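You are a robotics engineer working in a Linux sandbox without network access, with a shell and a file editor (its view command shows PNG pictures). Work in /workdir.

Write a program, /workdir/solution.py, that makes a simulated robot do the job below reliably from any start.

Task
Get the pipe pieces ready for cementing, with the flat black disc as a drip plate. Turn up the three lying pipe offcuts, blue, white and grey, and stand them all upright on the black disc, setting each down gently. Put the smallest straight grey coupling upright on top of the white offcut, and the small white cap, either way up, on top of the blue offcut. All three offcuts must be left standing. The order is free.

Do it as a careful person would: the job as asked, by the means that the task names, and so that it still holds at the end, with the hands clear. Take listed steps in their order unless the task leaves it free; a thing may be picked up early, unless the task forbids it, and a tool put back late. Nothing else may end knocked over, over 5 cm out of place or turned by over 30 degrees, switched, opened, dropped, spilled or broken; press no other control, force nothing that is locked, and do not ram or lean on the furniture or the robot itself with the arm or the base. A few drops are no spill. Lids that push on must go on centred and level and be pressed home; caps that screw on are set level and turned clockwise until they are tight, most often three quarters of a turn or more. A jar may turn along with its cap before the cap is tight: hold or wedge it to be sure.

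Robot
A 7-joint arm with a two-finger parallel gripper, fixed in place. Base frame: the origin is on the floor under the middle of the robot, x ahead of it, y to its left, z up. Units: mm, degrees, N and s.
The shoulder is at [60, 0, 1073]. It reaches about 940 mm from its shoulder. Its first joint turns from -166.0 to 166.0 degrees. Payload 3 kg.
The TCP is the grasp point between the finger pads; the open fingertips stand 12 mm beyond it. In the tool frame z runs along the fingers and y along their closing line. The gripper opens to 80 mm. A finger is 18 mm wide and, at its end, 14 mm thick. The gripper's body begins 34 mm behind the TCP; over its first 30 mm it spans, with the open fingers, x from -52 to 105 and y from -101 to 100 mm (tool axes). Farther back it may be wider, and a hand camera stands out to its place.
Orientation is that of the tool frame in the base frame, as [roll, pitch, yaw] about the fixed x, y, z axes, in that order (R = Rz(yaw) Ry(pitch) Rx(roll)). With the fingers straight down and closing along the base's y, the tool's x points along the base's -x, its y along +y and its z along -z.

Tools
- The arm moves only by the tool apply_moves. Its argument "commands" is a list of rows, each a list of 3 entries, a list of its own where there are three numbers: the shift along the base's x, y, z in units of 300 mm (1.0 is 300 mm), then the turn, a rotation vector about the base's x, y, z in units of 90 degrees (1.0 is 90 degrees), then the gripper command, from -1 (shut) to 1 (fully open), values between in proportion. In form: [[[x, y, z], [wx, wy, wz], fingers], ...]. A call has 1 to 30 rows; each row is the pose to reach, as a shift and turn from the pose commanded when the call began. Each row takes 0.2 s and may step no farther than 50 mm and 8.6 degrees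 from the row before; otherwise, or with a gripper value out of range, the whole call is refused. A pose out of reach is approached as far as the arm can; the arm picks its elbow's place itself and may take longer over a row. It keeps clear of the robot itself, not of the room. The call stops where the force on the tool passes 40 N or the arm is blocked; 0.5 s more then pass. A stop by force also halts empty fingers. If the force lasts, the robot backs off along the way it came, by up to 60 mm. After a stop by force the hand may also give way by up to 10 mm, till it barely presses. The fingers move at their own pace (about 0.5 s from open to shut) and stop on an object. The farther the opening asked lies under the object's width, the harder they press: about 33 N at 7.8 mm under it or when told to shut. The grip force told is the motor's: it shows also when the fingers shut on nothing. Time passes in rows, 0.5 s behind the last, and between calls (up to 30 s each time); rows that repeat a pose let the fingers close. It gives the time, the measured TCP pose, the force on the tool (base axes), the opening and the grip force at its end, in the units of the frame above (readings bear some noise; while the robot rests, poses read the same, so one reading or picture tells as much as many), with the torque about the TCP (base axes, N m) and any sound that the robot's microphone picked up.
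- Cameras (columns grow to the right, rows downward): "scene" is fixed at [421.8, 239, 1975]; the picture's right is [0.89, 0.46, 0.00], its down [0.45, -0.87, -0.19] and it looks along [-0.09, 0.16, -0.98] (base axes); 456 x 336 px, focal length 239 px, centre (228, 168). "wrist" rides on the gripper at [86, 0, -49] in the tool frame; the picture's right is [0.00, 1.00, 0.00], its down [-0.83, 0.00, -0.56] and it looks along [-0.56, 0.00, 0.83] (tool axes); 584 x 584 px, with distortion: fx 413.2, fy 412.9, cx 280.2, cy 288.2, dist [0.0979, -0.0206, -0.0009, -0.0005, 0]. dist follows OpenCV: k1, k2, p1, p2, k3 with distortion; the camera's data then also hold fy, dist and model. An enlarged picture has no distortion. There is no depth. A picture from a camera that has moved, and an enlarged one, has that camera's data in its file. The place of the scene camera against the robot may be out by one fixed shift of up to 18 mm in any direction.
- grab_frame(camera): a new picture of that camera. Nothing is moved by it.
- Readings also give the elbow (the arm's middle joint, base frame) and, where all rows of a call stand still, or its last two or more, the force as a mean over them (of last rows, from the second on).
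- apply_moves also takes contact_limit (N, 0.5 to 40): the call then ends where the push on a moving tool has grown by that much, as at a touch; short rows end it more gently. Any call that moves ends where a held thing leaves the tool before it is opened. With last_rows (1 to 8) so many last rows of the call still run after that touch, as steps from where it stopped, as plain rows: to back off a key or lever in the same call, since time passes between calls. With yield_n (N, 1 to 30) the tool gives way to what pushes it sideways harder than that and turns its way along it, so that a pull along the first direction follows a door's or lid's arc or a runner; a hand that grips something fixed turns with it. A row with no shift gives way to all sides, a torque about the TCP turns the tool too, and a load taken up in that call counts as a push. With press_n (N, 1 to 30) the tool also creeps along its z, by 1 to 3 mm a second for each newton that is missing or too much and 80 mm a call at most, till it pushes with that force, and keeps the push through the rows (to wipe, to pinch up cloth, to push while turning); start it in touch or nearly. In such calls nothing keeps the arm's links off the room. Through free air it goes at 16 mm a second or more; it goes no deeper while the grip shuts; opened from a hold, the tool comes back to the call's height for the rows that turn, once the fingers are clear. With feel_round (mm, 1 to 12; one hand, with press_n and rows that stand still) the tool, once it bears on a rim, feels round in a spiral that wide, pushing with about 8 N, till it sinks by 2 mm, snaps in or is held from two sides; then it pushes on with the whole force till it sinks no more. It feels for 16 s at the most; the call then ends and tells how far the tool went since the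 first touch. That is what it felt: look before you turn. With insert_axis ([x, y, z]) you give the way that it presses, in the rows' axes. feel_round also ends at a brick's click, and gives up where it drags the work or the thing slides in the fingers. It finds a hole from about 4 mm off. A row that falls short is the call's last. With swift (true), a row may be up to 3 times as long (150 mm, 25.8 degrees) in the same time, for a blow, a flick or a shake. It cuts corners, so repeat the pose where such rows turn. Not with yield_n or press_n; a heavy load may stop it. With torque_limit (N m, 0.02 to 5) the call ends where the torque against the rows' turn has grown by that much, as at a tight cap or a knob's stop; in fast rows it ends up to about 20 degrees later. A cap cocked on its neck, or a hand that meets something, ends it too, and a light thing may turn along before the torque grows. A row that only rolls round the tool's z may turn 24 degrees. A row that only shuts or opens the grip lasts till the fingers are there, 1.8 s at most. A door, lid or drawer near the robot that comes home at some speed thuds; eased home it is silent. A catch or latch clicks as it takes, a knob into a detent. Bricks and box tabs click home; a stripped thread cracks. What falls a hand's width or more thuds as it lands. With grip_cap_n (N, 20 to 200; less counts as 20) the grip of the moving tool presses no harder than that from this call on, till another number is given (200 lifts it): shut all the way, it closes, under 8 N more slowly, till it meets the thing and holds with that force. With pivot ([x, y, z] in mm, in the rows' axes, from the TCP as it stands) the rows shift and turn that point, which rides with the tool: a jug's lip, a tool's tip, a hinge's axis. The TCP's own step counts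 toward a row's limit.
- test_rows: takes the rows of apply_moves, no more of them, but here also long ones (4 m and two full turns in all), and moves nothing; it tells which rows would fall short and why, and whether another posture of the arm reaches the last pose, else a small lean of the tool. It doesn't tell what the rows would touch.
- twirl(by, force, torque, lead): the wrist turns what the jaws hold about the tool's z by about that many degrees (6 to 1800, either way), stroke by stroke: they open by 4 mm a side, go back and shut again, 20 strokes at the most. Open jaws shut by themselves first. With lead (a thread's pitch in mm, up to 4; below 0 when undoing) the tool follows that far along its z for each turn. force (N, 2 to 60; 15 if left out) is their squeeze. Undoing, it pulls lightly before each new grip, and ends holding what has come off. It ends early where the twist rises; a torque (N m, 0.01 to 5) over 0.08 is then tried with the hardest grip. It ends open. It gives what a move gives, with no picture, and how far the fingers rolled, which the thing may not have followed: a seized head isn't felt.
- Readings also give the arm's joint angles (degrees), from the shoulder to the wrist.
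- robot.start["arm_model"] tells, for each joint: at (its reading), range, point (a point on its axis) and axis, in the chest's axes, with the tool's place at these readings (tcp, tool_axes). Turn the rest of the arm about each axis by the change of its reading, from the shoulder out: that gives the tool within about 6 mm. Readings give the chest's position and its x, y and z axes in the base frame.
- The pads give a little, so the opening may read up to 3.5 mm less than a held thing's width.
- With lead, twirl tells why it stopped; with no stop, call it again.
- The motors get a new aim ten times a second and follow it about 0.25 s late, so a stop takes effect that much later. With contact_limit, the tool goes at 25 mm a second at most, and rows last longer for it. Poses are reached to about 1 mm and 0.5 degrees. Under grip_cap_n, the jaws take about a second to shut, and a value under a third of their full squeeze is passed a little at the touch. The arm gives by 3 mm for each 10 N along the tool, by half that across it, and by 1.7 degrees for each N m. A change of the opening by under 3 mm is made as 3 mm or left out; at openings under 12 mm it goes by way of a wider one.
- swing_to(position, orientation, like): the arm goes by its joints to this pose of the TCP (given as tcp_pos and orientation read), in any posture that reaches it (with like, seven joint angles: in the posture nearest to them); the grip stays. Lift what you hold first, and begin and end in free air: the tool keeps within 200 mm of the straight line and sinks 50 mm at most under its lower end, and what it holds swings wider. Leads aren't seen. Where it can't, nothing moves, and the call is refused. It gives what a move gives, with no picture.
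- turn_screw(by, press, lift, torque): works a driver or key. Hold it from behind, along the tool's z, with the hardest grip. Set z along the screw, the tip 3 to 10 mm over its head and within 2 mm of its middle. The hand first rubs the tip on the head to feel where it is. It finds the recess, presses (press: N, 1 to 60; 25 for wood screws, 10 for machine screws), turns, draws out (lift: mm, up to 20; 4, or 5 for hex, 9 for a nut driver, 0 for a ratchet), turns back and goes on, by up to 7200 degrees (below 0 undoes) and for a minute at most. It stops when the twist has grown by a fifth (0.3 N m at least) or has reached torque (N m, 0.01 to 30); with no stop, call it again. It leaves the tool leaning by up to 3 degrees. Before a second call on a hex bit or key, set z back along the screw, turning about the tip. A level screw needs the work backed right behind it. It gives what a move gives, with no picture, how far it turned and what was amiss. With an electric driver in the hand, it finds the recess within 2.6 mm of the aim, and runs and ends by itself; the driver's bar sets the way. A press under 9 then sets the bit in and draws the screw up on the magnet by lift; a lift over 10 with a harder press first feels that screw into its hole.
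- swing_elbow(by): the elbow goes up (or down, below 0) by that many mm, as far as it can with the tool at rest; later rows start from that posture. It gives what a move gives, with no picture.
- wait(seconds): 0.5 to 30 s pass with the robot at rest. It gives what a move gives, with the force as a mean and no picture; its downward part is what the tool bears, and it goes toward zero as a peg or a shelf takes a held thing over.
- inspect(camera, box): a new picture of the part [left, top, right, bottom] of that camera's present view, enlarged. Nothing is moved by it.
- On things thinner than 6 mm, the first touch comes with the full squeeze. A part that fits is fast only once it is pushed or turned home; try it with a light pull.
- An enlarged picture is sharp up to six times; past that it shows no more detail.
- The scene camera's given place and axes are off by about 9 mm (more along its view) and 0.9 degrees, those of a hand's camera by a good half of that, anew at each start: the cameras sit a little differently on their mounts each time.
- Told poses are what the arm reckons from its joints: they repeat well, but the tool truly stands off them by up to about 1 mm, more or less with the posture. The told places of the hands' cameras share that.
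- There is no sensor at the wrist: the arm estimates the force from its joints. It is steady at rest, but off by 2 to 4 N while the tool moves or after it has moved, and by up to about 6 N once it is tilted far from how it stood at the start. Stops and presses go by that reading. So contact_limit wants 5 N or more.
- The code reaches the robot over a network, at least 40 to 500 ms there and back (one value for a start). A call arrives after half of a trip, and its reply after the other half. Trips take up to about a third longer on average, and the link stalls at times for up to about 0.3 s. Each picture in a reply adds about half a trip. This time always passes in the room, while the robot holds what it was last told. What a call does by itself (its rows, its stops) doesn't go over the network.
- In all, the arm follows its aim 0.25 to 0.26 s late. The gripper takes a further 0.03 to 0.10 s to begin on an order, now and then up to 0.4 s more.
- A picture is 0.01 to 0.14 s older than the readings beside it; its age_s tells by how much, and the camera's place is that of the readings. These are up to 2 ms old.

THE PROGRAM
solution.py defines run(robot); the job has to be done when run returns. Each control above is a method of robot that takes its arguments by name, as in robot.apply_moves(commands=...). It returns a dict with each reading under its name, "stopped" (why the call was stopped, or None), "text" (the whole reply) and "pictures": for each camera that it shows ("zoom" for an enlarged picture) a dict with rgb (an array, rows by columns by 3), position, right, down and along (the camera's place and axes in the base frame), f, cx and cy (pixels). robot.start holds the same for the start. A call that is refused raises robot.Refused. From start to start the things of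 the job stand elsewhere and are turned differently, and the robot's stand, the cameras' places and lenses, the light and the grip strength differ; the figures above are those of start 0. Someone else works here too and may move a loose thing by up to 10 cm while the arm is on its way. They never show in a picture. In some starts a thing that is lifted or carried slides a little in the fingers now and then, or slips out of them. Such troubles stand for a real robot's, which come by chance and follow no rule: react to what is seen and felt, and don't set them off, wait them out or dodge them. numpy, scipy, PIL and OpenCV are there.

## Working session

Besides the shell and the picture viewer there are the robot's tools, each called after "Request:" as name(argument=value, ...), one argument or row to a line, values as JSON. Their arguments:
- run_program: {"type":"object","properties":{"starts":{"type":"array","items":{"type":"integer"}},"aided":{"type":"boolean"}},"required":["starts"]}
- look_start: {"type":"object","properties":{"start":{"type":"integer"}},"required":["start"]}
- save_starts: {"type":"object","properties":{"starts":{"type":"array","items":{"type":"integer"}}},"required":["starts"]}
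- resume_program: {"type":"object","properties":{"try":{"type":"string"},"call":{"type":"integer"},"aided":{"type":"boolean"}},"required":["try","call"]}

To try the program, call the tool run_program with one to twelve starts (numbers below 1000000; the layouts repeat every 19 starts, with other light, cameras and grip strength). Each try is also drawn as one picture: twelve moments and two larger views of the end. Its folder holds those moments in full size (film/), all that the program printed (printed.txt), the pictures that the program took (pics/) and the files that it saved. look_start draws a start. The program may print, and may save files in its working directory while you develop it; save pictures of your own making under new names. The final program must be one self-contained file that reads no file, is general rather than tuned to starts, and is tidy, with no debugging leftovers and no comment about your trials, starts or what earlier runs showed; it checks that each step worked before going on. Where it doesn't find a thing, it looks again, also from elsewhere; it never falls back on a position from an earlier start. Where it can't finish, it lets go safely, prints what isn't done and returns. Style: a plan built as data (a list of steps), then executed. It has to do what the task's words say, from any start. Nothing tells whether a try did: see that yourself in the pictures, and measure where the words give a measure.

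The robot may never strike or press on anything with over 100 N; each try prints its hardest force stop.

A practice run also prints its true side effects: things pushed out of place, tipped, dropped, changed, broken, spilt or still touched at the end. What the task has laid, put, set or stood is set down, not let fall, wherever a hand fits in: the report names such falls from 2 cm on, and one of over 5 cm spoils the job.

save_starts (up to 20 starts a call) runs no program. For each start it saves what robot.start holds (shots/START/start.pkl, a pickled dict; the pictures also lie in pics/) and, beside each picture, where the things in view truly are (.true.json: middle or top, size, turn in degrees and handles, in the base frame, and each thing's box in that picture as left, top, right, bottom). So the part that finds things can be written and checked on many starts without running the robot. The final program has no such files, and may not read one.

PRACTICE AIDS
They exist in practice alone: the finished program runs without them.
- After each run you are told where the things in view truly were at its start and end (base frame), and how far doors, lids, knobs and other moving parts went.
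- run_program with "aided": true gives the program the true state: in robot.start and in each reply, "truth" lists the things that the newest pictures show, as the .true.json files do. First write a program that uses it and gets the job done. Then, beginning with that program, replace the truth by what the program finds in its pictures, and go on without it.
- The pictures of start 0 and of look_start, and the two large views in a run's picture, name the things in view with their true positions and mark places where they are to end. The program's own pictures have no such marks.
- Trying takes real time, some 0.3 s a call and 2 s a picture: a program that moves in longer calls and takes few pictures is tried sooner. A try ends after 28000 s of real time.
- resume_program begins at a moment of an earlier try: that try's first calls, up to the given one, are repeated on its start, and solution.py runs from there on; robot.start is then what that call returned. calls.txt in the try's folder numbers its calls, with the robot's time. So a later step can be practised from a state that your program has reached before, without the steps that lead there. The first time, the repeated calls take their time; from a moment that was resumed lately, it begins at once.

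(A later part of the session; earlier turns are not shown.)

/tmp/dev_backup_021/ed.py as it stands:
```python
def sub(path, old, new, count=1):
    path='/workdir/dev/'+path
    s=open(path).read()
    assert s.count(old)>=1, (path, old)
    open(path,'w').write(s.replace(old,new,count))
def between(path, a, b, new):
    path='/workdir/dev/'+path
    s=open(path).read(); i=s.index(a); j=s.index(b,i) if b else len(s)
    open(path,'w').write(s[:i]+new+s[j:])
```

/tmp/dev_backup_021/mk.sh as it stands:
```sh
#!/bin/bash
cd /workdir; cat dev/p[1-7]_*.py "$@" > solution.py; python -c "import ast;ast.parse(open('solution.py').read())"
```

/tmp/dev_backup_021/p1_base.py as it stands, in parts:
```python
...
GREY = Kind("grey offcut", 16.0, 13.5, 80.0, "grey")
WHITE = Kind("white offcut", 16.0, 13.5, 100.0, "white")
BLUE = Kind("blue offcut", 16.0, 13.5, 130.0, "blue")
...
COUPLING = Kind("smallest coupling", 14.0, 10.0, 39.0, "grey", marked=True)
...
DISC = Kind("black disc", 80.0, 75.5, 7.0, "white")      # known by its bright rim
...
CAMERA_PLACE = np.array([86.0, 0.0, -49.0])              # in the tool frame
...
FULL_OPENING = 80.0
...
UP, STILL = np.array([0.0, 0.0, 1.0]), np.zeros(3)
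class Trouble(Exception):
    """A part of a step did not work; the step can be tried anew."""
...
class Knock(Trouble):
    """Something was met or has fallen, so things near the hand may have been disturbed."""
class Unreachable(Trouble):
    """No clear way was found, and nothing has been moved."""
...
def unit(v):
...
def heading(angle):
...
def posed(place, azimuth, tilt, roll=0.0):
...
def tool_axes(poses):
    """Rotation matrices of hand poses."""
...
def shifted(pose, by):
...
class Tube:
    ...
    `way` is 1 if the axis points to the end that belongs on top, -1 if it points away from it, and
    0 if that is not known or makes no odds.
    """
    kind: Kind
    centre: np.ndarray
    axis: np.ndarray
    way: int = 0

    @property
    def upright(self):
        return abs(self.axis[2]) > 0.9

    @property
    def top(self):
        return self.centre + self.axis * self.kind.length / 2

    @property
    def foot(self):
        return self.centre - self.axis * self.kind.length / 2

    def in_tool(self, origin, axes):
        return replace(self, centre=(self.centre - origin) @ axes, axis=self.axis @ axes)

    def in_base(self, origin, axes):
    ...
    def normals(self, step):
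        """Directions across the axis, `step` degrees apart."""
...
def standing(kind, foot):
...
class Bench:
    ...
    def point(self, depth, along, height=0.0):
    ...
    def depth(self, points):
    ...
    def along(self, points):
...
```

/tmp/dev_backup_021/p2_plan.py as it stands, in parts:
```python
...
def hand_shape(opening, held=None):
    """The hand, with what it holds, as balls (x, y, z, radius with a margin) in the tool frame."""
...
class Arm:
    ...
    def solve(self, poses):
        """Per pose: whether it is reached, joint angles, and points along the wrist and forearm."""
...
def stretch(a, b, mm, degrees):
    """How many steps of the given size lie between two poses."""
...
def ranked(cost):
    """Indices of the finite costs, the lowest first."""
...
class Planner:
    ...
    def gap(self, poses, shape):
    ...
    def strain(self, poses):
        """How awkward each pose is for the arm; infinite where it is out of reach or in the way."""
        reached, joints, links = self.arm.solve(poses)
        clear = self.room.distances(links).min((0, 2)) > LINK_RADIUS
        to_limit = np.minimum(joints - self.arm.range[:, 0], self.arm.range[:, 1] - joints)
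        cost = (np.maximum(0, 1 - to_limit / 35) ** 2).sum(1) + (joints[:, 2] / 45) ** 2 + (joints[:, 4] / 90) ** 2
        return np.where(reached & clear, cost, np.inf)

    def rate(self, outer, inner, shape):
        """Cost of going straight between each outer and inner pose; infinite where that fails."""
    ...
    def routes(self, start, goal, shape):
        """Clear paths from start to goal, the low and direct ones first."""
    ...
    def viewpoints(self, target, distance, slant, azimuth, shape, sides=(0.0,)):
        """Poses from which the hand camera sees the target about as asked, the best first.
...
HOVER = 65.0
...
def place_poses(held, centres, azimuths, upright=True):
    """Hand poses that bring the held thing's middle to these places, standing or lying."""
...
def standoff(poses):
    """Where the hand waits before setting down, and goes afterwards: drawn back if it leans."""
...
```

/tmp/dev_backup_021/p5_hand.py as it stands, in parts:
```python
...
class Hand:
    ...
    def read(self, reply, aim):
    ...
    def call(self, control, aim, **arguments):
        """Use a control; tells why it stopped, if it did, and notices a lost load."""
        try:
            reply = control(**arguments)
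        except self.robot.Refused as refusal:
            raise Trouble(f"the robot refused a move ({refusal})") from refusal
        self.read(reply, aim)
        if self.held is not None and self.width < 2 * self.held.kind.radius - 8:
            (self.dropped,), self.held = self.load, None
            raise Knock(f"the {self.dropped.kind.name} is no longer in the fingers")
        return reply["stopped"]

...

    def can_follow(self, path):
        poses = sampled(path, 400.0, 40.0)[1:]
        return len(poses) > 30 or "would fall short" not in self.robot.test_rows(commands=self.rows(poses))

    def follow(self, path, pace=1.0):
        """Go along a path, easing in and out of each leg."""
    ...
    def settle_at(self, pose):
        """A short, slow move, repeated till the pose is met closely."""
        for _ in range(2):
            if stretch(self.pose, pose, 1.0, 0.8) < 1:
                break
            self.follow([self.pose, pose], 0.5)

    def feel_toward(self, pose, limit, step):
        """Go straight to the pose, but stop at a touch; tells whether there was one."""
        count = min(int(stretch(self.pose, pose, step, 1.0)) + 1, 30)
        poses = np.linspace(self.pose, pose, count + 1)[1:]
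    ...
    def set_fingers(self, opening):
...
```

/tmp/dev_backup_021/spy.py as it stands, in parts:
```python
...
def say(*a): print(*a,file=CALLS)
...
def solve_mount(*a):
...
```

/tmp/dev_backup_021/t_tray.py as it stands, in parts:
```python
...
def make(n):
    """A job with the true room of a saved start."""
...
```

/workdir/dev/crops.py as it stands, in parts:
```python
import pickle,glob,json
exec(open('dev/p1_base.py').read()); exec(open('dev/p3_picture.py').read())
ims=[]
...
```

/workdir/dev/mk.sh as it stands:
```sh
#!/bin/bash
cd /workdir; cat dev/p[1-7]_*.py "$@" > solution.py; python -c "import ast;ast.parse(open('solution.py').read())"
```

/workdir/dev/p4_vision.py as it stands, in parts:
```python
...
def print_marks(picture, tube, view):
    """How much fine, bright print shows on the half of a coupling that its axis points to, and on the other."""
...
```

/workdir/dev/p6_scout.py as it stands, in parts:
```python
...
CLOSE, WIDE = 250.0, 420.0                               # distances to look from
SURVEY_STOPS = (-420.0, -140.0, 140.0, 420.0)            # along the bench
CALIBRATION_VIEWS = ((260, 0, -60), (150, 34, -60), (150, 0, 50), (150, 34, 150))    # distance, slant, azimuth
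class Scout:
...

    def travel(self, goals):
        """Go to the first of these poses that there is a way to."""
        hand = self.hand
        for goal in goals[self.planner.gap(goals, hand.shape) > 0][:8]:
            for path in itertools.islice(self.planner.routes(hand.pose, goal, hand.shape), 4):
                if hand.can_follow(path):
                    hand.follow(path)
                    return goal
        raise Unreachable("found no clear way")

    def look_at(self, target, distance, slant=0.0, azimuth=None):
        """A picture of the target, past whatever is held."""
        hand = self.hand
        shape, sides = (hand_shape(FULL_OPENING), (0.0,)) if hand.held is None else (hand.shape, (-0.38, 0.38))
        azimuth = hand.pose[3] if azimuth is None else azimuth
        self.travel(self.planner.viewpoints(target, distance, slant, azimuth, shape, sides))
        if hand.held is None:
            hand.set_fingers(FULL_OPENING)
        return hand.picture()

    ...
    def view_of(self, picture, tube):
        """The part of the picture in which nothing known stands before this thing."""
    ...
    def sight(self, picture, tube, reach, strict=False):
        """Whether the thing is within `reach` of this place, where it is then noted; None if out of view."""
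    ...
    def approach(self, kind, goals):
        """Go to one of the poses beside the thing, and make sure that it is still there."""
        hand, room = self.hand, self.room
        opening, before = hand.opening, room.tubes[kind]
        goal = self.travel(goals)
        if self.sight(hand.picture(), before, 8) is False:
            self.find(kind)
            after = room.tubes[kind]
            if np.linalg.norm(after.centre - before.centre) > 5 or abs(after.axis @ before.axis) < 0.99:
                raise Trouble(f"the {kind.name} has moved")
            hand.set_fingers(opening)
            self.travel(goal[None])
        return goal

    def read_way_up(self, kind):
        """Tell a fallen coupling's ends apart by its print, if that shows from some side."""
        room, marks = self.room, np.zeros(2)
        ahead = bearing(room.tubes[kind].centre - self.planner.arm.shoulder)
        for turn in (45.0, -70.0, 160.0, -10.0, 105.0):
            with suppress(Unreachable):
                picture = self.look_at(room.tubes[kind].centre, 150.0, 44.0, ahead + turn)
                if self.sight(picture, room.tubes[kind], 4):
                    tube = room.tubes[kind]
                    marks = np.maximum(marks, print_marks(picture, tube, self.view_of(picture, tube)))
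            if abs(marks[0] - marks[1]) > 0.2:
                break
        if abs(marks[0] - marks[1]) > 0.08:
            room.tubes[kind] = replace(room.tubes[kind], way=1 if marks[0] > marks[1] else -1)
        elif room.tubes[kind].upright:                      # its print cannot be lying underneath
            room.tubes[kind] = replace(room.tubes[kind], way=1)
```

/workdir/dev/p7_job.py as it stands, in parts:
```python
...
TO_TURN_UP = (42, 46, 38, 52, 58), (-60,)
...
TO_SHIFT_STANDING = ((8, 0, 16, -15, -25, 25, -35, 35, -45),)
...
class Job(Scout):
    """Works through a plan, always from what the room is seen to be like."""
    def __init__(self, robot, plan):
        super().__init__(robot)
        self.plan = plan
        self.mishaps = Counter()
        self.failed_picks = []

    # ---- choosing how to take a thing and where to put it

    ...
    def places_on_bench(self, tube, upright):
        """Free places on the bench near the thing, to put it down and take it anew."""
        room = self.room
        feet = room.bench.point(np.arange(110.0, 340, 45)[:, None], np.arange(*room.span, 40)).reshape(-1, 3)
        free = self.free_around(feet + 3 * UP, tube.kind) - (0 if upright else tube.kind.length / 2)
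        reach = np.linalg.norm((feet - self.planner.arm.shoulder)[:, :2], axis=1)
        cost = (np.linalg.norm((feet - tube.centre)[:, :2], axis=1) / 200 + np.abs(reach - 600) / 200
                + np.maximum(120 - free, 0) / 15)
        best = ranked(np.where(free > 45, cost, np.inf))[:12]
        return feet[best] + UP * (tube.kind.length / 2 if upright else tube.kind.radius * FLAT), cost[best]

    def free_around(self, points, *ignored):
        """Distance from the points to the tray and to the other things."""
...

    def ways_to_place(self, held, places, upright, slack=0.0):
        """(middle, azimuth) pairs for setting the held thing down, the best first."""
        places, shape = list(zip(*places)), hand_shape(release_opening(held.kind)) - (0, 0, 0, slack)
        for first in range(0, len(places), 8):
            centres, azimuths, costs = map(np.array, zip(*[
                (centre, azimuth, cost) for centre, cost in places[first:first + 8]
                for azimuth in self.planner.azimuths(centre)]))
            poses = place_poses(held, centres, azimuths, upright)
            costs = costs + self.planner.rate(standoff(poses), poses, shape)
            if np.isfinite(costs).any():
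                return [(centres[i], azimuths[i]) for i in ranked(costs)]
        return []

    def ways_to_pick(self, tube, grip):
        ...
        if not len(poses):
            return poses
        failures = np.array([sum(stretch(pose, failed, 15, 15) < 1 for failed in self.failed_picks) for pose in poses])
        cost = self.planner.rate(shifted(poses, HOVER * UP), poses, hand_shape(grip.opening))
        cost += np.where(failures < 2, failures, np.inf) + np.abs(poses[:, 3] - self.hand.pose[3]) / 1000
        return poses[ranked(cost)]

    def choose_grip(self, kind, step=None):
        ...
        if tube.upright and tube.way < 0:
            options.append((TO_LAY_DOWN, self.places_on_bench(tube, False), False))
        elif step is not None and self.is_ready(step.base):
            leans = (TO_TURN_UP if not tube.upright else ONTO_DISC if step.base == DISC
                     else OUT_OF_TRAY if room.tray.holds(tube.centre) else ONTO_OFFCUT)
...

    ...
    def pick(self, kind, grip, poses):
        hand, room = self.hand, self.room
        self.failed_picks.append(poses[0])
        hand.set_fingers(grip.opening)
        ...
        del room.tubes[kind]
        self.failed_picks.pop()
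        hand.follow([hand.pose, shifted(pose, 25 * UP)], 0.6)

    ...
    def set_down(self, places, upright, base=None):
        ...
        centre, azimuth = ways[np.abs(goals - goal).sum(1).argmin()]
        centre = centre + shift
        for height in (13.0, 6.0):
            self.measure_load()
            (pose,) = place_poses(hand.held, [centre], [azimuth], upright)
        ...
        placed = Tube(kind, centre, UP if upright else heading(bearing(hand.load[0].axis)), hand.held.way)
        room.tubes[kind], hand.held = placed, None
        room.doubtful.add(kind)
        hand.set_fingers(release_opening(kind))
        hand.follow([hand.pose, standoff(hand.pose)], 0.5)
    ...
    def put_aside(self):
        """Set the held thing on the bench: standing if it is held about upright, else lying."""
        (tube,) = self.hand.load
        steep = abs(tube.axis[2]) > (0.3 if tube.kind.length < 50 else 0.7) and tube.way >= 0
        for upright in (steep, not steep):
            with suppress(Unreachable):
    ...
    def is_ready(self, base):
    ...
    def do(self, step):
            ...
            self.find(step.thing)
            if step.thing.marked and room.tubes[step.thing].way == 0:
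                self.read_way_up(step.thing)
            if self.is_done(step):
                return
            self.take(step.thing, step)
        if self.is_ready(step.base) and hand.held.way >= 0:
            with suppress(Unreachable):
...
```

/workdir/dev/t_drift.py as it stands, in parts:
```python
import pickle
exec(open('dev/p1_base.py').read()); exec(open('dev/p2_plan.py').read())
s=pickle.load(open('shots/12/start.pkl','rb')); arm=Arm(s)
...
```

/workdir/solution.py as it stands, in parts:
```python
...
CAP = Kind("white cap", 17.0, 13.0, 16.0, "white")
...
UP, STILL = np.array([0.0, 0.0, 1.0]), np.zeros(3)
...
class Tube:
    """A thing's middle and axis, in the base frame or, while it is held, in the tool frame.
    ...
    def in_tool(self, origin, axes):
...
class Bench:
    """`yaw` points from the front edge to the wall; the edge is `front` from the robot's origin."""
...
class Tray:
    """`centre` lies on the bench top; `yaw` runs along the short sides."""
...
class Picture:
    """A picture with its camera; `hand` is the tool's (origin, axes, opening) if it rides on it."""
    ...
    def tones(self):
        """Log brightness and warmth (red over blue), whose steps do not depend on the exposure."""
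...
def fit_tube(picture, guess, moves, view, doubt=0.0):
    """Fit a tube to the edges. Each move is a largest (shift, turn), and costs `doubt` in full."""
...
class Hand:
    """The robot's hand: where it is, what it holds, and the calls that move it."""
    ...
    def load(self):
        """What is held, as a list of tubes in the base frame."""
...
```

```bash
cd /workdir; cat > /tmp/e.py <<'EOF'
import sys; sys.path.insert(0,'/workdir/dev')
from ed import *
sub('p1_base.py','''    @property
    def top(self):
''','''    @property
    def unread(self):
        """Whether it has a right way up that is not known."""
        return self.kind.marked and self.way == 0

    @property
    def top(self):
''')
sub('p2_plan.py','''        cost = (np.maximum(0, 1 - to_limit / 35) ** 2).sum(1) + (joints[:, 2] / 45) ** 2 + (joints[:, 4] / 90) ** 2
''','''        cost = (np.maximum(0, 1 - to_limit / 35) ** 2).sum(1) + (joints[:, 2] / 45) ** 2 + (joints[:, 4] / 90) ** 2
        cost += np.maximum(0, 1 - joints[:, 5] / 15) * np.abs(joints[:, 6]) / 90    # a straight wrist flips in a turn
''')
sub('p5_hand.py','''            raise Trouble(f"the robot refused a move ({refusal})") from refusal''','''            raise Unreachable(f"the robot refused a move ({refusal})") from refusal''')
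sub('p5_hand.py','''    def can_follow(self, path):
''','''    def change_posture(self, joints):
        """Swing the arm into the posture nearest to these joint angles; the hand ends where it is."""
        angles = Rotation.from_matrix(self.axes).as_euler("xyz", degrees=True)
        stopped = self.call(self.robot.swing_to, self.pose, position=self.origin.tolist(),
                            orientation=angles.tolist(), like=joints.tolist())
        if stopped:
            raise Knock(f"the arm was stopped ({stopped})")

    def can_follow(self, path):
''')
sub('p5_hand.py','''            self.follow([self.pose, pose], 0.5)

''','''            self.follow([self.pose, pose], 0.5)
        if stretch(self.pose, pose, 2.5, 2.0) > 1:
            raise Trouble("the arm fell short of a pose")

''')
between('p6_scout.py','    def travel(self, goals):','    def look_at(','''    def go_to(self, goals):
        """Go to the first of these poses that there is a way to."""
        hand = self.hand
        for goal in goals[self.planner.gap(goals, hand.shape) > 0][:8]:
            for path in itertools.islice(self.planner.routes(hand.pose, goal, hand.shape), 4):
                if hand.can_follow(path):
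                    hand.follow(path)
                    return goal
        raise Unreachable("found no clear way")

    @property
    def planned_joints(self):
        return self.planner.arm.solve(self.hand.pose[None])[1][0]

    @property
    def flipped(self):
        """Whether the wrist or the shoulder has strayed out of the posture that moves are planned in."""
        return np.abs(self.hand.joints - self.planned_joints).max() > 90

    def travel(self, goals):
        """Go to one of the poses; a flipped arm is first swung back, where the air is free."""
        hand, bench = self.hand, self.room.bench
        if self.flipped:
            aside, tilt = np.array(list(itertools.product((0, -150, 150), (0, -20, 20, -40, 40)))).T
            places = bench.point(FREE_AIR[0], bench.along(hand.origin) + aside, FREE_AIR[1])
            poses = posed(places, hand.pose[3], hand.pose[4] + tilt)
            with suppress(Unreachable):
                self.go_to(poses[ranked(self.planner.strain(poses) + np.abs(aside) / 150 + np.abs(tilt) / 40)])
                if self.flipped:
                    hand.change_posture(self.planned_joints)
        return self.go_to(goals)

''')
sub('p6_scout.py','''SURVEY_STOPS =''','''FREE_AIR = (120.0, 250.0)                                # from the bench's front edge and top
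SURVEY_STOPS =''')
sub('p6_scout.py','''        goal = self.travel(goals)
        if self.sight(hand.picture(), before, 8) is False:''','''        goal = self.travel(goals)
        if self.flipped:
            self.travel(goal[None])
        if self.sight(hand.picture(), before, 8) is False:''')
between('p6_scout.py','    def read_way_up(','','''    def read_way_up(self, kind):
        """Tell a fallen coupling's ends apart by its print, looking at one side after another."""
        hand, room, marks = self.hand, self.room, np.zeros(2)
        tube = room.tubes[kind]
        poses = self.planner.viewpoints(tube.centre, 150.0, 48.0, hand.pose[3], hand_shape(FULL_OPENING))
        eyes = poses[:, :3] + tool_axes(poses) @ CAMERA_PLACE
        new_sides = unit(eyes - tube.centre) @ tube.normals(8).T > 0.45
        with suppress(Unreachable):
            while new_sides.any() and abs(marks[0] - marks[1]) < 0.2:
                gain = new_sides.sum(1)
                pose = self.travel(poses[ranked(np.where(gain > 0, np.linspace(0, 8, len(gain)) - gain, np.inf))])
                new_sides[:, new_sides[(poses == pose).all(1).argmax()]] = False
                hand.set_fingers(FULL_OPENING)
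                picture = hand.picture()
                if self.sight(picture, room.tubes[kind], 4):
                    tube = room.tubes[kind]
                    marks = np.maximum(marks, print_marks(picture, tube, self.view_of(picture, tube)))
        if abs(marks[0] - marks[1]) > 0.08:
            room.tubes[kind] = replace(tube, way=1 if marks[0] > marks[1] else -1)


''')
sub('p7_job.py','''        elif step is not None and self.is_ready(step.base):
''','''        elif tube.unread:                                   # all its sides show once it stands free
            options.append((TO_SHIFT_STANDING if tube.upright else TO_TURN_UP, self.places_on_bench(tube, True), True))
        elif step is not None and self.is_ready(step.base):
''')
sub('p7_job.py','''        """Set the held thing on the bench: standing if it is held about upright, else lying."""
        (tube,) = self.hand.load
        steep = abs(tube.axis[2]) > (0.3 if tube.kind.length < 50 else 0.7) and tube.way >= 0
''','''        """Set the held thing on the bench: standing if it is held about upright or is to be read, else lying."""
        (tube,) = self.hand.load
        steep = tube.unread or (abs(tube.axis[2]) > (0.3 if tube.kind.length < 50 else 0.7) and tube.way >= 0)
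''')
sub('p7_job.py','''            if step.thing.marked and room.tubes[step.thing].way == 0:
                self.read_way_up(step.thing)
''','''            if room.tubes[step.thing].unread:
                self.read_way_up(step.thing)
                self.blank_readings += room.tubes[step.thing].unread
            if room.tubes[step.thing].unread and self.blank_readings > 3:
                print(f"The print on the {step.thing.name} does not show, so its way up is a guess.")
                room.tubes[step.thing] = replace(room.tubes[step.thing], way=1)
''')
sub('p7_job.py','''        if self.is_ready(step.base) and hand.held.way >= 0:''','''        if self.is_ready(step.base) and hand.held.way >= 0 and not hand.held.unread:''')
sub('p7_job.py','''        self.failed_picks = []
''','''        self.failed_picks = []
        self.blank_readings = 0
''')
EOF
python /tmp/e.py; dev/mk.sh; cat dev/t_tray.py; cat dev/force.py
```

```text
import pickle,glob,time,sys
for f in sorted(glob.glob('/workdir/dev/p[1-7]_*.py')): exec(open(f).read())
NAMES={(32,100):WHITE,(32,80):GREY,(32,130):BLUE,(34,16):CAP,(28,39):COUPLING,(33,46):MIDDLE_COUPLING,(40,56):LARGE_COUPLING,(150,6):DISC}
import json
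class R: pass
def make(n):
    """A job with the true room of a saved start."""
    r=R(); r.start=pickle.load(open(f'shots/{n}/start.pkl','rb')); job=Job(r,PLAN); room=job.room
    T={}
    for t in json.load(open(f'shots/{n}/pics/000_scene.true.json'))['things']:
        k='size' in t and NAMES.get((int(t['size'][0]),int(t['size'][2])))
        if k: T[k]=t
    yaw=T[WHITE]['yaw']+90; w=np.r_[T[WHITE]['centre'][:2],860.]
    room.bench=Bench(yaw,w@heading(yaw)-130+6,doubt=10); room.tray=Tray(w+110*heading(yaw)+330*heading(yaw+90),yaw+3)
    def loc(u,v,z): return room.tray.centre+u*heading(yaw+3)+v*heading(yaw+93)+z*UP
    room.tubes={MIDDLE_COUPLING:standing(MIDDLE_COUPLING,loc(-91,125,4)),LARGE_COUPLING:standing(LARGE_COUPLING,loc(-26,60,4)),COUPLING:standing(COUPLING,loc(-32,133,4))}
    for k in (WHITE,GREY,BLUE): room.tubes[k]=Tube(k,np.array(T[k]['centre']),heading(yaw))
    for k in (CAP,DISC): room.tubes[k]=standing(k,np.r_[T[k]['centre'][:2],860.])
    places=room.bench.along(np.array([room.tray.centre]+[t.centre for t in room.tubes.values()])); room.span=places.min(),places.max()
    return job,loc
if __name__=='__main__':
    job,loc=make(int(sys.argv[1])); room=job.room
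    room.tubes={MIDDLE_COUPLING:standing(MIDDLE_COUPLING,loc(-91,125,4)),LARGE_COUPLING:standing(LARGE_COUPLING,loc(-26,60,4))}
    for v in range(175,20,-15):
        row=''
        for u in range(-125,70,15):
            t=standing(COUPLING,loc(u,v,4))
            if np.hypot(u+32,v-133)>105: row+='     '; continue
            if min(o.distance(t.centre) for k,o in room.tubes.items() if k!=COUPLING)<22: row+='    #'; continue
            room.tubes[COUPLING]=t; ok='    -'
            for g in grips(COUPLING,(8,0,16,-15,-25,25,-35,35,-45)):
                if len(job.ways_to_pick(t,g)): ok=f'{g.lean:4d}'+('  ,.'[int(g.opening<42)+2*int(g.opening<37)] if g.opening!=37 else ','); break
            row+=ok
        print(f'{v:4d}',row,flush=True)
# dev only: practise the coupling's flip
PLAN[:]=[PLAN[1],PLAN[3]]
_survey=Job.survey
def survey(s):
    _survey(s); s.room.tubes[COUPLING]=replace(s.room.tubes[COUPLING],way=-1); s.flipped=False
Job.survey=survey
_sd=Job.set_down
def set_down(s,places,upright,base=None):
    kind=s.hand.held.kind; _sd(s,places,upright,base)
    if kind==COUPLING and (base is not None or s.flipped and not upright):
        s.room.tubes[COUPLING]=replace(s.room.tubes[COUPLING],way=0); s.flipped=True
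Job.set_down=set_down
MOST_MISHAPS=14
```

```bash
cd /workdir; cat > /tmp/e.py <<'EOF'
import sys; sys.path.insert(0,'/workdir/dev')
from ed import *
sub('p7_job.py','''        self.failed_picks = []
''','''        self.failed_poses = []
''')
sub('p7_job.py','''    def ways_to_place(self''','''    def failures(self, poses):
        """How often a pose like each of these has been tried in vain."""
        return np.array([sum(stretch(pose, failed, 15, 15) < 1 for failed in self.failed_poses) for pose in poses])

    def ways_to_place(self''')
sub('p7_job.py','''            costs = costs + self.planner.rate(standoff(poses), poses, shape)
''','''            costs = costs + self.planner.rate(standoff(poses), poses, shape) + self.failures(poses)
''')
sub('p7_job.py','''        failures = np.array([sum(stretch(pose, failed, 15, 15) < 1 for failed in self.failed_picks) for pose in poses])
        cost = self.planner.rate(shifted(poses, HOVER * UP), poses, hand_shape(grip.opening))
''','''        cost = self.planner.rate(shifted(poses, HOVER * UP), poses, hand_shape(grip.opening))
        failures = self.failures(poses)
''')
sub('p7_job.py','self.failed_picks.append(poses[0])','self.failed_poses.append(poses[0])')
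sub('p7_job.py','self.failed_picks.pop()','self.failed_poses.pop()')
sub('p7_job.py','''        centre = centre + shift
        for height''','''        centre = centre + shift
        self.failed_poses.append(place_poses(hand.held, [centre], [azimuth], upright)[0])
        for height''')
sub('p7_job.py','''        room.tubes[kind], hand.held = placed, None
''','''        room.tubes[kind], hand.held = placed, None
        self.failed_poses.pop()
''')
EOF
python /tmp/e.py; dev/mk.sh; cat > dev/t_cover.py <<'EOF'
import sys; sys.argv=sys.argv[:1]+sys.argv[1:]
src=open('/workdir/dev/t_tray.py').read().split("if __name__")[0]; exec(src)
for n in map(int,sys.argv[1:]):
    job,loc=make(n); room=job.room
    c=room.tubes[DISC].top
    for k,off in ((GREY,(30,0)),(WHITE,(-24,40)),(BLUE,(-24,-40))): room.tubes[k]=standing(k,c+off[0]*heading(room.bench.yaw)+off[1]*heading(room.bench.yaw+90))
    print('start',n,'front',round(room.bench.front),'span',np.round(room.span),'disc',round(room.bench.depth(c)),round(room.bench.along(c)))
    for d in np.arange(110.,340,45):
        row=f'{d:4.0f} '
        for a in np.arange(*room.span,80):
            foot=room.bench.point(d,a); free=job.free_around(foot[None]+3*UP,COUPLING)[0]
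            if free<45: row+='     .    '; continue
            t=room.tubes[COUPLING]=standing(COUPLING,foot)
            poses=job.planner.viewpoints(t.centre,150.,48.,room.bench.yaw,hand_shape(80))
            eyes=poses[:,:3]+tool_axes(poses)@CAMERA_PLACE
            ns=unit(eyes-t.centre)@t.normals(8).T>0.45; cov=ns.any(0).sum()*8; k=0
            while ns.any():
                g=ns.sum(1); i=ranked(np.where(g>0,np.linspace(0,8,len(g))-g,np.inf))[0]; ns[:,ns[i]]=False; k+=1
            row+=f' {cov:3d}/{k}({min(free,199):3.0f})'[:11].ljust(10)
        print(row,flush=True)
EOF
python dev/t_cover.py 15 5 2 3
```

```text
start 15 front 436 span [-500.  301.] disc 382 -453
 110  360/5(185) 360/6(123) 360/6( 88) 360/6(107) 360/6(135) 328/5( 55)     .         .         .         .         .    
 155  360/6(152) 360/5( 93)     .     360/6( 72) 360/7(137) 328/5( 57)     .         .         .         .         .    
 200  360/6(108) 360/6( 77)     .     360/6( 51) 360/5(131) 320/5( 60)     .         .         .         .         .    
 245  344/4( 65) 360/6( 61)     .     360/5( 57) 360/5(133) 304/5( 62)     .         .         .         .         .    
 290      .         .     360/6( 60) 360/5( 84) 360/5(144) 304/6( 65)     .         .         .         .         .    
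 335      .         .         .     352/5(119) 336/5(147) 168/2( 67)     .         .         .         .         .    
start 5 front 386 span [-450.  352.] disc 383 -316
 110  360/5( 74)     .     360/5( 53) 360/5(133) 360/6(135) 328/5( 55)     .         .         .         .         .    
 155  360/6( 82)     .     360/5( 63) 360/5(138) 360/6(138) 328/5( 58)     .         .         .         .         .    
 200  360/5(107) 360/6( 69) 360/6( 93) 360/6(131) 360/6(140) 328/5( 60)     .         .         .         .         .    
 245  360/5(112) 360/4( 68) 360/6( 60) 360/5( 94) 360/7(142) 312/4( 62)     .         .         .         .         .    
 290  352/6( 83)     .         .     360/6( 61) 360/6(128) 312/5( 65)     .         .         .         .         .    
 335  240/5( 62)     .         .         .     336/5(112) 232/3( 67)     .         .         .         .         .    
start 2 front 386 span [-450.  351.] disc 458 -178
 110  360/5(199) 360/6(196) 360/6(121) 360/6( 57) 360/5( 53) 288/4( 55)     .         .         .         .         .    
 155  360/6(199) 360/5(199) 360/5(145) 360/5( 97) 360/5( 94) 304/5( 57)     .         .         .         .         .    
 200  360/6(199) 360/6(199) 360/6(178) 360/5(139) 360/6(137) 304/5( 60)     .         .         .         .         .    
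 245  360/5(199) 360/6(199) 360/6(161) 360/5(135) 360/6(138) 312/5( 62)     .         .         .         .         .    
 290  360/5(199) 360/5(175) 360/6(122) 360/6( 91) 360/6( 95) 312/5( 65)     .         .         .         .         .    
 335  360/6(199) 360/5(148) 320/5( 86) 256/5( 47) 208/4( 52) 248/3( 67)     .         .         .         .         .    
start 3 front 386 span [-477.  352.] disc 400 -477
 110  360/5(199) 360/6(188) 360/6(108)     .         .     360/5( 83)     .         .         .         .         .    
 155  360/6(165) 360/5(178) 360/5(119) 360/5( 54) 360/5( 49) 360/4( 85)     .         .         .         .         .    
 200  360/6(120) 360/6(135) 360/5(143) 360/5( 92) 360/5( 89) 360/5( 88)     .         .         .         .         .    
 245  360/5( 75) 360/6( 94) 360/6(143) 360/5(135) 360/5(132) 360/5( 90)     .         .         .         .         .    
 290      .     360/7( 56) 360/5(114) 360/5(178) 360/4(172) 360/6( 92)     .         .         .         .         .    
 335      .         .     344/7( 93) 352/5(169) 360/5(174) 256/4( 95)     .         .         .         .         .    
```

```bash
cd /workdir; sed -i 's/np.arange(110.0, 340, 45)/np.arange(110.0, 300, 45)/' dev/p7_job.py; sed -i 's/s\.flipped/s.was_flipped/g' dev/force.py
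cat > dev/res.py <<'EOF'
# dev only: resume in mid-job with an empty hand (needs spy.py, aided). BENCH0 is set per try.
_fb=find_bench
def find_bench(pictures,near=None): return BENCH0 if near is None else _fb(pictures,near)
_survey2=Job.survey
def survey(s):
    _survey2(s); room=s.room
    for k in (GREY,WHITE,BLUE):
        t=SPY.truth.get(k.name)
        if t and t['tilt']<10: room.tubes[k]=Tube(k,np.array(t['centre'],float),UP)
    if COUPLING in room.tubes: room.tubes[COUPLING]=replace(room.tubes[COUPLING],way=0)
Job.survey=survey
_ct=Hand.change_posture
def change_posture(s,j):
    say('  SWING from',s.joints,'to',j.round()); _ct(s,j)
Hand.change_posture=change_posture
EOF
cat > /tmp/flip305.py <<'EOF'
BENCH0=Bench(45.,436.)
def survey(s):
    room=s.room; room.bench=Bench(45.,436.,doubt=10); room.tray=Tray(np.array([283,665,860.]),48.); room.span=(-400,400); room.warmth=0.6
    room.tubes={DISC:standing(DISC,np.array([617,482,860.])),WHITE:standing(WHITE,np.array([575,497,867.])),GREY:standing(GREY,np.array([638,499,867.])),BLUE:standing(BLUE,np.array([625,438,867.])),
      COUPLING:replace(standing(COUPLING,np.array([577,496,967.])),way=1)}
    h=s.hand; h.opening=0.0; h.pose[3]=218.; h.held=Tube(CAP,np.array([587.,412,1022]),UP).in_tool(h.origin,h.axes); say(h.pose)
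    h.mount=MOUNT
Job.survey=survey
EOF
cat > /tmp/mount.py <<'EOF'
import sys,json,glob; sys.path.insert(0,'/workdir')
from solution import *
from PIL import Image
run=sys.argv[1]; c=np.array(eval(sys.argv[2]),float); fs=sorted(glob.glob(f'runs/{run}/pics/*_wrist.png'))[5:9]; S=[]; t=Tube(CAP,c,UP)
for f in fs:
    d=json.load(open(f[:-3]+'json')); d['rgb']=np.array(Image.open(f).convert('RGB')); p=Picture(d)
    fit=fit_tube(p,t,[(18*w,STILL) for w in np.eye(3)],p.open_view); S.append((p,(fit.tube.centre-p.origin)@p.axes)); print(f,fit.support)
print(solve_mount(S,868.)); print('warmth',np.median([np.median(Picture(dict(json.load(open(f[:-3]+'json')),rgb=np.array(Image.open(f).convert('RGB')))).tones[...,1]) for f in sorted(glob.glob(f'runs/{run}/pics/*_wrist.png'))[1:5]]))
EOF
dev/mk.sh; python /tmp/mount.py 021_start305 "[518,403,868]"; for r in 300 309; do grep -n grab runs/021_start$r/calls.txt | awk '{printf "%s ",$1}' | sed 's/:[0-9]*//g'; echo; ls runs/021_start$r/pics/*wrist.png | xargs -n1 basename | cut -c1-3 | tail -n +2| tr '\n' ' '; echo; done
```

```text
runs/021_start305/pics/024_wrist.png 0.7308456314421947
runs/021_start305/pics/029_wrist.png 0.8068751463537166
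runs/021_start305/pics/034_wrist.png 0.642862150931619
runs/021_start305/pics/043_wrist.png 0.7212820251022357
(array([ 0.75140929,  3.14258961,  3.84743566,  0.11399474, -0.0086367 ,
        0.02365672]), array([517.30705656, 403.67230094, 868.21835795]), np.float64(0.6610942937722536))
warmth 0.45849067
4 8 12 16 20 24 28 33 37 41 46 53 58 119 122 128 134 139 146 154 157 164 169 173 178 184 192 196 204 210 222 226 233 238 244 252 255 261 266 270 279 285 292 299 306 313 316 322 328 334 340 350 355 361 370 379 383 387 397 403 412 416 422 428 433 439 443 446 452 457 
004 009 014 019 025 030 034 041 046 051 057 066 072 136 139 147 154 159 167 177 181 189 194 199 204 211 220 224 233 239 253 257 265 270 277 285 289 295 300 305 315 321 328 336 343 351 354 360 367 373 380 391 396 402 412 422 426 430 440 447 456 461 467 473 478 484 489 492 498 503 
5 9 13 17 21 25 29 34 39 43 49 55 61 64 70 75 80 86 94 99 108 116 123 126 132 137 141 146 156 160 165 171 177 180 186 192 199 204 208 212 217 225 231 234 240 245 250 257 265 273 277 282 288 294 297 303 308 315 322 331 338 343 349 355 360 363 369 374 378 382 391 400 409 417 
006 011 016 021 027 032 036 043 049 054 062 069 077 081 088 094 100 107 116 122 132 141 150 153 160 165 170 175 186 191 196 203 209 213 219 226 234 239 243 247 253 261 268 271 278 283 288 296 304 313 317 322 329 335 338 345 350 357 365 374 382 387 393 400 405 408 414 420 424 428 437 447 456 465 
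```

```bash
cd /workdir; sed -n 58,119p runs/021_start300/calls.txt | awk '{printf "%s:%s:%s ",$1,$2,substr($4,1,5)}'; (echo "MOUNT=np.array([0.75,3.14,3.85,0.114,-0.009,0.02])"; sed 's/room.warmth=0.6/room.warmth=0.46/' /tmp/flip305.py) > /tmp/flip305b.py; dev/mk.sh dev/spy.py dev/res.py /tmp/flip305b.py
```

```text
58:99.5:grab_ 59:100.0:test_ 60:100.2:test_ 61:100.3:test_ 62:100.5:test_ 63:100.7:test_ 64:100.8:test_ 65:100.9:test_ 66:101.1:test_ 67:101.2:test_ 68:101.4:test_ 69:101.5:test_ 70:101.6:test_ 71:101.8:test_ 72:101.9:test_ 73:102.0:test_ 74:102.2:test_ 75:102.4:test_ 76:102.5:test_ 77:102.7:test_ 78:102.8:test_ 79:103.0:test_ 80:103.1:test_ 81:103.2:test_ 82:103.4:test_ 83:103.6:test_ 84:103.7:test_ 85:103.8:test_ 86:104.0:test_ 87:104.2:test_ 88:104.3:test_ 89:104.5:test_ 90:104.6:test_ 91:106.0:test_ 92:106.2:test_ 93:106.3:test_ 94:106.5:test_ 95:107.2:test_ 96:107.5:test_ 97:107.7:test_ 98:107.9:test_ 99:108.5:test_ 100:108.7:test_ 101:109.0:test_ 102:109.3:test_ 103:110.1:test_ 104:110.3:test_ 105:110.4:test_ 106:110.6:test_ 107:111.2:test_ 108:111.4:test_ 109:111.6:test_ 110:111.8:test_ 111:112.5:test_ 112:112.7:test_ 113:112.9:test_ 114:113.1:test_ 115:113.2:test_ 116:116.2:apply 117:117.0:swing 118:118.1:wait 119:118.2:grab_ 
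```

Request:
resume_program(
  try="021_start305",
  call=251,
  aided=true,
)

```text
start 305: the program ran to its end; ended at 558 s after 139 calls; force stops 0; side effects: none; picture: runs/025_start305/film.png
truly, at the start (base frame, mm): pipe offcut middle [438.0, 354.0, 875.0], turned -45.0 degrees; reactor disc middle [617.0, 482.0, 863.0], turned 40.0 degrees; pipe coupling middle [163.0, 729.0, 884.0], turned -136.0 degrees; pipe offcut middle [566.0, 240.0, 875.0], turned -45.0 degrees; pipe offcut middle [668.0, 103.0, 875.0], turned -45.0 degrees; end cap middle [518.0, 403.0, 868.0], turned -21.0 degrees; parts tray middle [283.0, 665.0, 915.0], turned -132.0 degrees; pipe coupling middle [220.0, 686.0, 892.0], turned -131.0 degrees; pipe coupling middle [129.0, 681.0, 887.0], turned -121.0 degrees; pipe elbow middle [382.0, 659.0, 883.0], turned -122.0 degrees
truly, at the end (base frame, mm): pipe offcut middle [575.0, 497.0, 917.0], turned -32.0 degrees; reactor disc middle [617.0, 482.0, 863.0], turned 40.0 degrees; pipe coupling middle [577.0, 496.0, 987.0], turned 156.0 degrees; pipe offcut middle [638.0, 499.0, 907.0], turned -52.0 degrees; pipe offcut middle [625.0, 438.0, 932.0], turned 146.0 degrees; end cap middle [625.0, 440.0, 1005.0], turned -133.0 degrees; flare nut middle [767.0, 541.0, 1214.0], turned 101.0 degrees; small parts bin middle [767.0, 541.0, 1230.0], turned -135.0 degrees; small parts bin middle [845.0, 463.0, 1230.0], turned -135.0 degrees; cable gland middle [689.0, 619.0, 1219.0], turned 168.0 degrees; small parts bin middle [689.0, 619.0, 1230.0], turned -135.0 degrees; thread tape middle [534.0, 774.0, 1182.0], turned 169.0 degrees; small parts bin middle [534.0, 774.0, 1200.0], turned -135.0 degrees
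Trying again: the white cap had to be put down askew.
robot time 557.3 pictures 10
```

```bash
cd /workdir; cut -c1-210 $(ls -d runs/*_start305 | tail -1)/moves.txt | head -70
```

```text
[ 5.88000000e+02  4.12300000e+02  1.03080000e+03  2.18000000e+02
 -3.80003810e+01  2.36402817e-01]
> 0 set_down blue offcut
  PIC 0 set_down blue offcut
  LOAD white cap s=0.55 change=[0.9 0.  2.1] 0.0 err [ 0.6  1.2 -0.1] tilt 0/0
     404.6 9 [480.7, 304.5, 1110.2] [-179.7, -37.9, 37.5] [0.4, -0.4, -1.8] 33.0 [136, 6, -108, 114, -159, -32, -21]  
     405.7 swing_elbow [480.8, 304.7, 1110.0] [-179.7, -37.8, 37.5] [0.7, -0.3, -1.7] 33.0 [136, 6, -108, 114, -159, -32, -21]  [('out of reach, approached as far as the arm can', 'row 1')]
  SWING from [ 136.     6.3 -107.6  113.8 -159.4  -31.8  -21.3] to [  37.  -19.   -1.  148.    4.   13. -185.]
   TEST would fall short: row 3, 4, 5, 6, 7, 8, 9, 10, 11 (row 3: joint 5, 6 at its end (1 is at the shoulder); short by 7.0 mm and 23.0 degrees; another posture of the arm reaches the last pose)
   TEST would fall short: row 3, 4, 5, 6, 7, 8, 9, 10, 11 (row 3: joint 5, 6 at its end (1 is at the shoulder); short by 6.0 mm and 19.0 degrees; another posture of the arm reaches the last pose)
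   TEST would fall short: row 2, 3, 4, 5, 6, 7, 8, 9, 10, 11 (row 2: joint 5, 6 at its end (1 is at the shoulder); short by 20.0 mm and 0.0 degrees; another posture of the arm reaches the last pose)
   TEST would fall short: row 3, 4, 5, 6, 7, 8, 9, 10, 11 (row 3: joint 5, 6 at its end (1 is at the shoulder); short by 9.0 mm and 35.0 degrees; another posture of the arm reaches the last pose)
   TEST would fall short: row 3, 4, 5, 6, 7, 8, 9, 10, 11, 12 (row 3: joint 5, 6 at its end (1 is at the shoulder); short by 6.0 mm and 21.0 degrees; another posture of the arm reaches the last pose)
   TEST would fall short: row 3, 4, 5, 6, 7, 8, 9, 10, 11, 12 (row 3: joint 5, 6 at its end (1 is at the shoulder); short by 5.0 mm and 15.0 degrees; another posture of the arm reaches the last pose)
   TEST would fall short: row 2, 3, 4, 5, 6, 7, 8, 9, 10, 11, 12 (row 2: joint 5, 6 at its end (1 is at the shoulder); short by 20.0 mm and 0.0 degrees; another posture of the arm reaches the last pose)
   TEST would fall short: row 3, 4, 5, 6, 7, 8, 9, 10, 11, 12 (row 3: joint 5, 6 at its end (1 is at the shoulder); short by 7.0 mm and 32.0 degrees; another posture of the arm reaches the last pose)
   TEST would fall short: row 3, 4, 5, 6, 7, 8, 9, 10, 11, 12 (row 3: joint 5, 6 at its end (1 is at the shoulder); short by 11.0 mm and 26.0 degrees; another posture of the arm reaches the last pose)
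   TEST would fall short: row 3, 4, 5, 6, 7, 8, 9, 10, 11, 12 (row 3: joint 5, 6 at its end (1 is at the shoulder); short by 8.0 mm and 19.0 degrees; another posture of the arm reaches the last pose)
   TEST would fall short: row 2, 3, 4, 5, 6, 7, 8, 9, 10, 11, 12 (row 2: joint 5, 6 at its end (1 is at the shoulder); short by 20.0 mm and 0.0 degrees; another posture of the arm reaches the last pose)
   TEST would fall short: row 3, 4, 5, 6, 7, 8, 9, 10, 11, 12 (row 3: joint 5, 6 at its end (1 is at the shoulder); short by 13.0 mm and 34.0 degrees; another posture of the arm reaches the last pose)
   TEST would fall short: row 1 (row 1: joint 5, 6 at its end (1 is at the shoulder); short by 68.0 mm and 11.0 degrees; another posture of the arm reaches the last pose)
   TEST would fall short: row 3, 4, 5 (row 3: joint 5, 6 at its end (1 is at the shoulder); short by 98.0 mm and 16.0 degrees; another posture of the arm reaches the last pose)
   TEST would fall short: row 3, 4, 5 (row 3: joint 5, 6 at its end (1 is at the shoulder); short by 119.0 mm and 22.0 degrees; another posture of the arm reaches the last pose)
   TEST would fall short: row 2, 3, 4, 5 (row 2: joint 5, 6 at its end (1 is at the shoulder); short by 20.0 mm and 0.0 degrees; another posture of the arm reaches the last pose)
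   TEST would fall short: row 1, 2 (row 1: joint 5, 6 at its end (1 is at the shoulder); short by 53.0 mm and 19.0 degrees; another posture of the arm reaches the last pose)
   TEST would fall short: row 3, 4, 5, 6 (row 3: joint 5, 6 at its end (1 is at the shoulder); short by 46.0 mm and 23.0 degrees; another posture of the arm reaches the last pose)
   TEST would fall short: row 3, 4, 5, 6 (row 3: joint 5, 6 at its end (1 is at the shoulder); short by 39.0 mm and 23.0 degrees; another posture of the arm reaches the last pose)
   TEST would fall short: row 2, 3, 4, 5, 6 (row 2: joint 5, 6 at its end (1 is at the shoulder); short by 20.0 mm and 0.0 degrees; another posture of the arm reaches the last pose)
   TEST would fall short: row 3, 4, 5, 6, 7, 8, 9, 10, 11 (row 3: joint 5, 6 at its end (1 is at the shoulder); short by 8.0 mm and 22.0 degrees; another posture of the arm reaches the last pose)
   TEST would fall short: row 3, 4, 5, 6, 7, 8, 9, 10, 11 (row 3: joint 5, 6 at its end (1 is at the shoulder); short by 6.0 mm and 18.0 degrees; another posture of the arm reaches the last pose)
   TEST would fall short: row 2, 3, 4, 5, 6, 7, 8, 9, 10, 11 (row 2: joint 5, 6 at its end (1 is at the shoulder); short by 20.0 mm and 0.0 degrees; another posture of the arm reaches the last pose)
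   TEST would fall short: row 3, 4, 5, 6, 7, 8, 9, 10, 11 (row 3: joint 5, 6 at its end (1 is at the shoulder); short by 10.0 mm and 33.0 degrees; another posture of the arm reaches the last pose)
   TEST would fall short: row 1, 2 (row 1: joint 5, 6 at its end (1 is at the shoulder); short by 39.0 mm and 11.0 degrees; another posture of the arm reaches the last pose)
   TEST would fall short: row 3, 4, 5, 6 (row 3: joint 5, 6 at its end (1 is at the shoulder); short by 63.0 mm and 19.0 degrees; another posture of the arm reaches the last pose)
   TEST would fall short: row 3, 4, 5, 6 (row 3: joint 5, 6 at its end (1 is at the shoulder); short by 57.0 mm and 19.0 degrees; another posture of the arm reaches the last pose)
   TEST would fall short: row 2, 3, 4, 5, 6 (row 2: joint 5, 6 at its end (1 is at the shoulder); short by 20.0 mm and 0.0 degrees; another posture of the arm reaches the last pose)
   TEST would fall short: row 3, 4, 5, 6, 7, 8, 9, 10, 11, 12 (row 3: joint 5, 6 at its end (1 is at the shoulder); short by 10.0 mm and 28.0 degrees; another posture of the arm reaches the last pose)
   TEST would fall short: row 3, 4, 5, 6, 7, 8, 9, 10, 11, 12 (row 3: joint 5, 6 at its end (1 is at the shoulder); short by 8.0 mm and 20.0 degrees; another posture of the arm reaches the last pose)
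   TEST would fall short: row 2, 3, 4, 5, 6, 7, 8, 9, 10, 11, 12 (row 2: joint 5, 6 at its end (1 is at the shoulder); short by 20.0 mm and 0.0 degrees; another posture of the arm reaches the last pose)
   TEST would fall short: row 3, 4, 5, 6, 7, 8, 9, 10, 11, 12 (row 3: joint 5, 6 at its end (1 is at the shoulder); short by 12.0 mm and 35.0 degrees; another posture of the arm reaches the last pose)
  TROUBLE found no clear way
> 405.7 put_aside
> 405.7 put_aside/set_down
  PIC 1 put_aside/set_down
  LOAD white cap s=0.49 change=[0.  0.1 0. ] 0.0 err [ 0.4  0.6 -0.9] tilt 1/0
     419.3 3 [481.1, 305.7, 1110.0] [-179.7, -37.8, 37.5] [0.1, 0.2, -2.4] 33.0 [133, 7, -106, 114, -157, -32, -23]  
  SWING from [ 133.3    7.2 -105.7  113.9 -157.2  -32.1  -23.3] to [  37.  -19.   -1.  148.    4.   13. -185.]
   TEST would fall short: row 3, 4, 5, 6, 7, 8, 9 (row 3: joint 5, 6 at its end (1 is at the shoulder); short by 18.0 mm and 16.0 degrees; another posture of the arm reaches the last pose)
   TEST would fall short: row 3, 4, 5, 6, 7, 8, 9 (row 3: joint 5, 6 at its end (1 is at the shoulder); short by 6.0 mm and 20.0 degrees; another posture of the arm reaches the last pose)
   TEST would fall short: row 2, 3, 4, 5, 6, 7, 8, 9 (row 2: joint 5, 6 at its end (1 is at the shoulder); short by 20.0 mm and 0.0 degrees; another posture of the arm reaches the last pose)
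   TEST would fall short: row 3, 4, 5, 6, 7, 8, 9 (row 3: joint 5, 6 at its end (1 is at the shoulder); short by 7.0 mm and 35.0 degrees; another posture of the arm reaches the last pose)
   TEST would fall short: row 1, 2, 3, 4, 5, 6 (row 1: joint 5, 6 at its end (1 is at the shoulder); short by 8.0 mm and 8.0 degrees; another posture of the arm reaches the last pose)
   TEST would fall short: row 3, 4, 5, 6, 7, 8, 9, 10 (row 3: joint 5, 6 at its end (1 is at the shoulder); short by 15.0 mm and 16.0 degrees; another posture of the arm reaches the last pose)
   TEST would fall short: row 3, 4, 5, 6, 7, 8, 9, 10 (row 3: joint 5, 6 at its end (1 is at the shoulder); short by 4.0 mm and 19.0 degrees; another posture of the arm reaches the last pose)
   TEST would fall short: row 2, 3, 4, 5, 6, 7, 8, 9, 10 (row 2: joint 5, 6 at its end (1 is at the shoulder); short by 20.0 mm and 0.0 degrees; another posture of the arm reaches the last pose)
   TEST would fall short: row 3, 4, 5, 6, 7, 8, 9, 10 (row 3: joint 5, 6 at its end (1 is at the shoulder); short by 11.0 mm and 9.0 degrees; another posture of the arm reaches the last pose)
   TEST would fall short: row 3, 4, 5, 6, 7, 8, 9, 10 (row 3: joint 5, 6 at its end (1 is at the shoulder); short by 8.0 mm and 14.0 degrees; another posture of the arm reaches the last pose)
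   TEST would fall short: row 2, 3, 4, 5, 6, 7, 8, 9, 10 (row 2: joint 5, 6 at its end (1 is at the shoulder); short by 20.0 mm and 0.0 degrees; another posture of the arm reaches the last pose)
   TEST would fall short: row 3, 4, 5, 6, 7, 8, 9, 10 (row 3: joint 5, 6 at its end (1 is at the shoulder); short by 16.0 mm and 31.0 degrees; another posture of the arm reaches the last pose)
   TEST would fall short: row 1, 2, 3, 4, 5, 6 (row 1: joint 5, 6 at its end (1 is at the shoulder); short by 5.0 mm and 5.0 degrees; another posture of the arm reaches the last pose)
   TEST would fall short: row 3, 4, 5, 6, 7, 8, 9, 10 (row 3: joint 5, 6 at its end (1 is at the shoulder); short by 13.0 mm and 13.0 degrees; another posture of the arm reaches the last pose)
   TEST would fall short: row 3, 4, 5, 6, 7, 8, 9, 10 (row 3: joint 5, 6 at its end (1 is at the shoulder); short by 4.0 mm and 15.0 degrees; another posture of the arm reaches the last pose)
   TEST would fall short: row 2, 3, 4, 5, 6, 7, 8, 9, 10 (row 2: joint 5, 6 at its end (1 is at the shoulder); short by 20.0 mm and 0.0 degrees; another posture of the arm reaches the last pose)
   TEST would fall short: row 3, 4, 5, 6, 7, 8, 9, 10 (row 3: joint 5, 6 at its end (1 is at the shoulder); short by 11.0 mm and 18.0 degrees; another posture of the arm reaches the last pose)
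   TEST would fall short: row 2, 3, 4, 5, 6, 7, 8, 9, 10 (row 2: joint 5, 6 at its end (1 is at the shoulder); short by 20.0 mm and 0.0 degrees; another posture of the arm reaches the last pose)
   TEST would fall short: row 3, 4, 5, 6, 7, 8, 9, 10 (row 3: joint 5, 6 at its end (1 is at the shoulder); short by 20.0 mm and 33.0 degrees; another posture of the arm reaches the last pose)
   TEST would fall short: row 2, 3, 4, 5, 6, 7, 8, 9, 10 (row 2: joint 5, 6 at its end (1 is at the shoulder); short by 42.0 mm and 1.0 degrees; another posture of the arm reaches the last pose)
   TEST would fall short: row 3, 4, 5, 6, 7, 8, 9 (row 3: joint 5, 6 at its end (1 is at the shoulder); short by 15.0 mm and 11.0 degrees; another posture of the arm reaches the last pose)
   TEST would fall short: row 3, 4, 5, 6, 7, 8, 9 (row 3: joint 5, 6 at its end (1 is at the shoulder); short by 7.0 mm and 19.0 degrees; another posture of the arm reaches the last pose)
   TEST would fall short: row 2, 3, 4, 5, 6, 7, 8, 9 (row 2: joint 5, 6 at its end (1 is at the shoulder); short by 20.0 mm and 0.0 degrees; another posture of the arm reaches the last pose)
```

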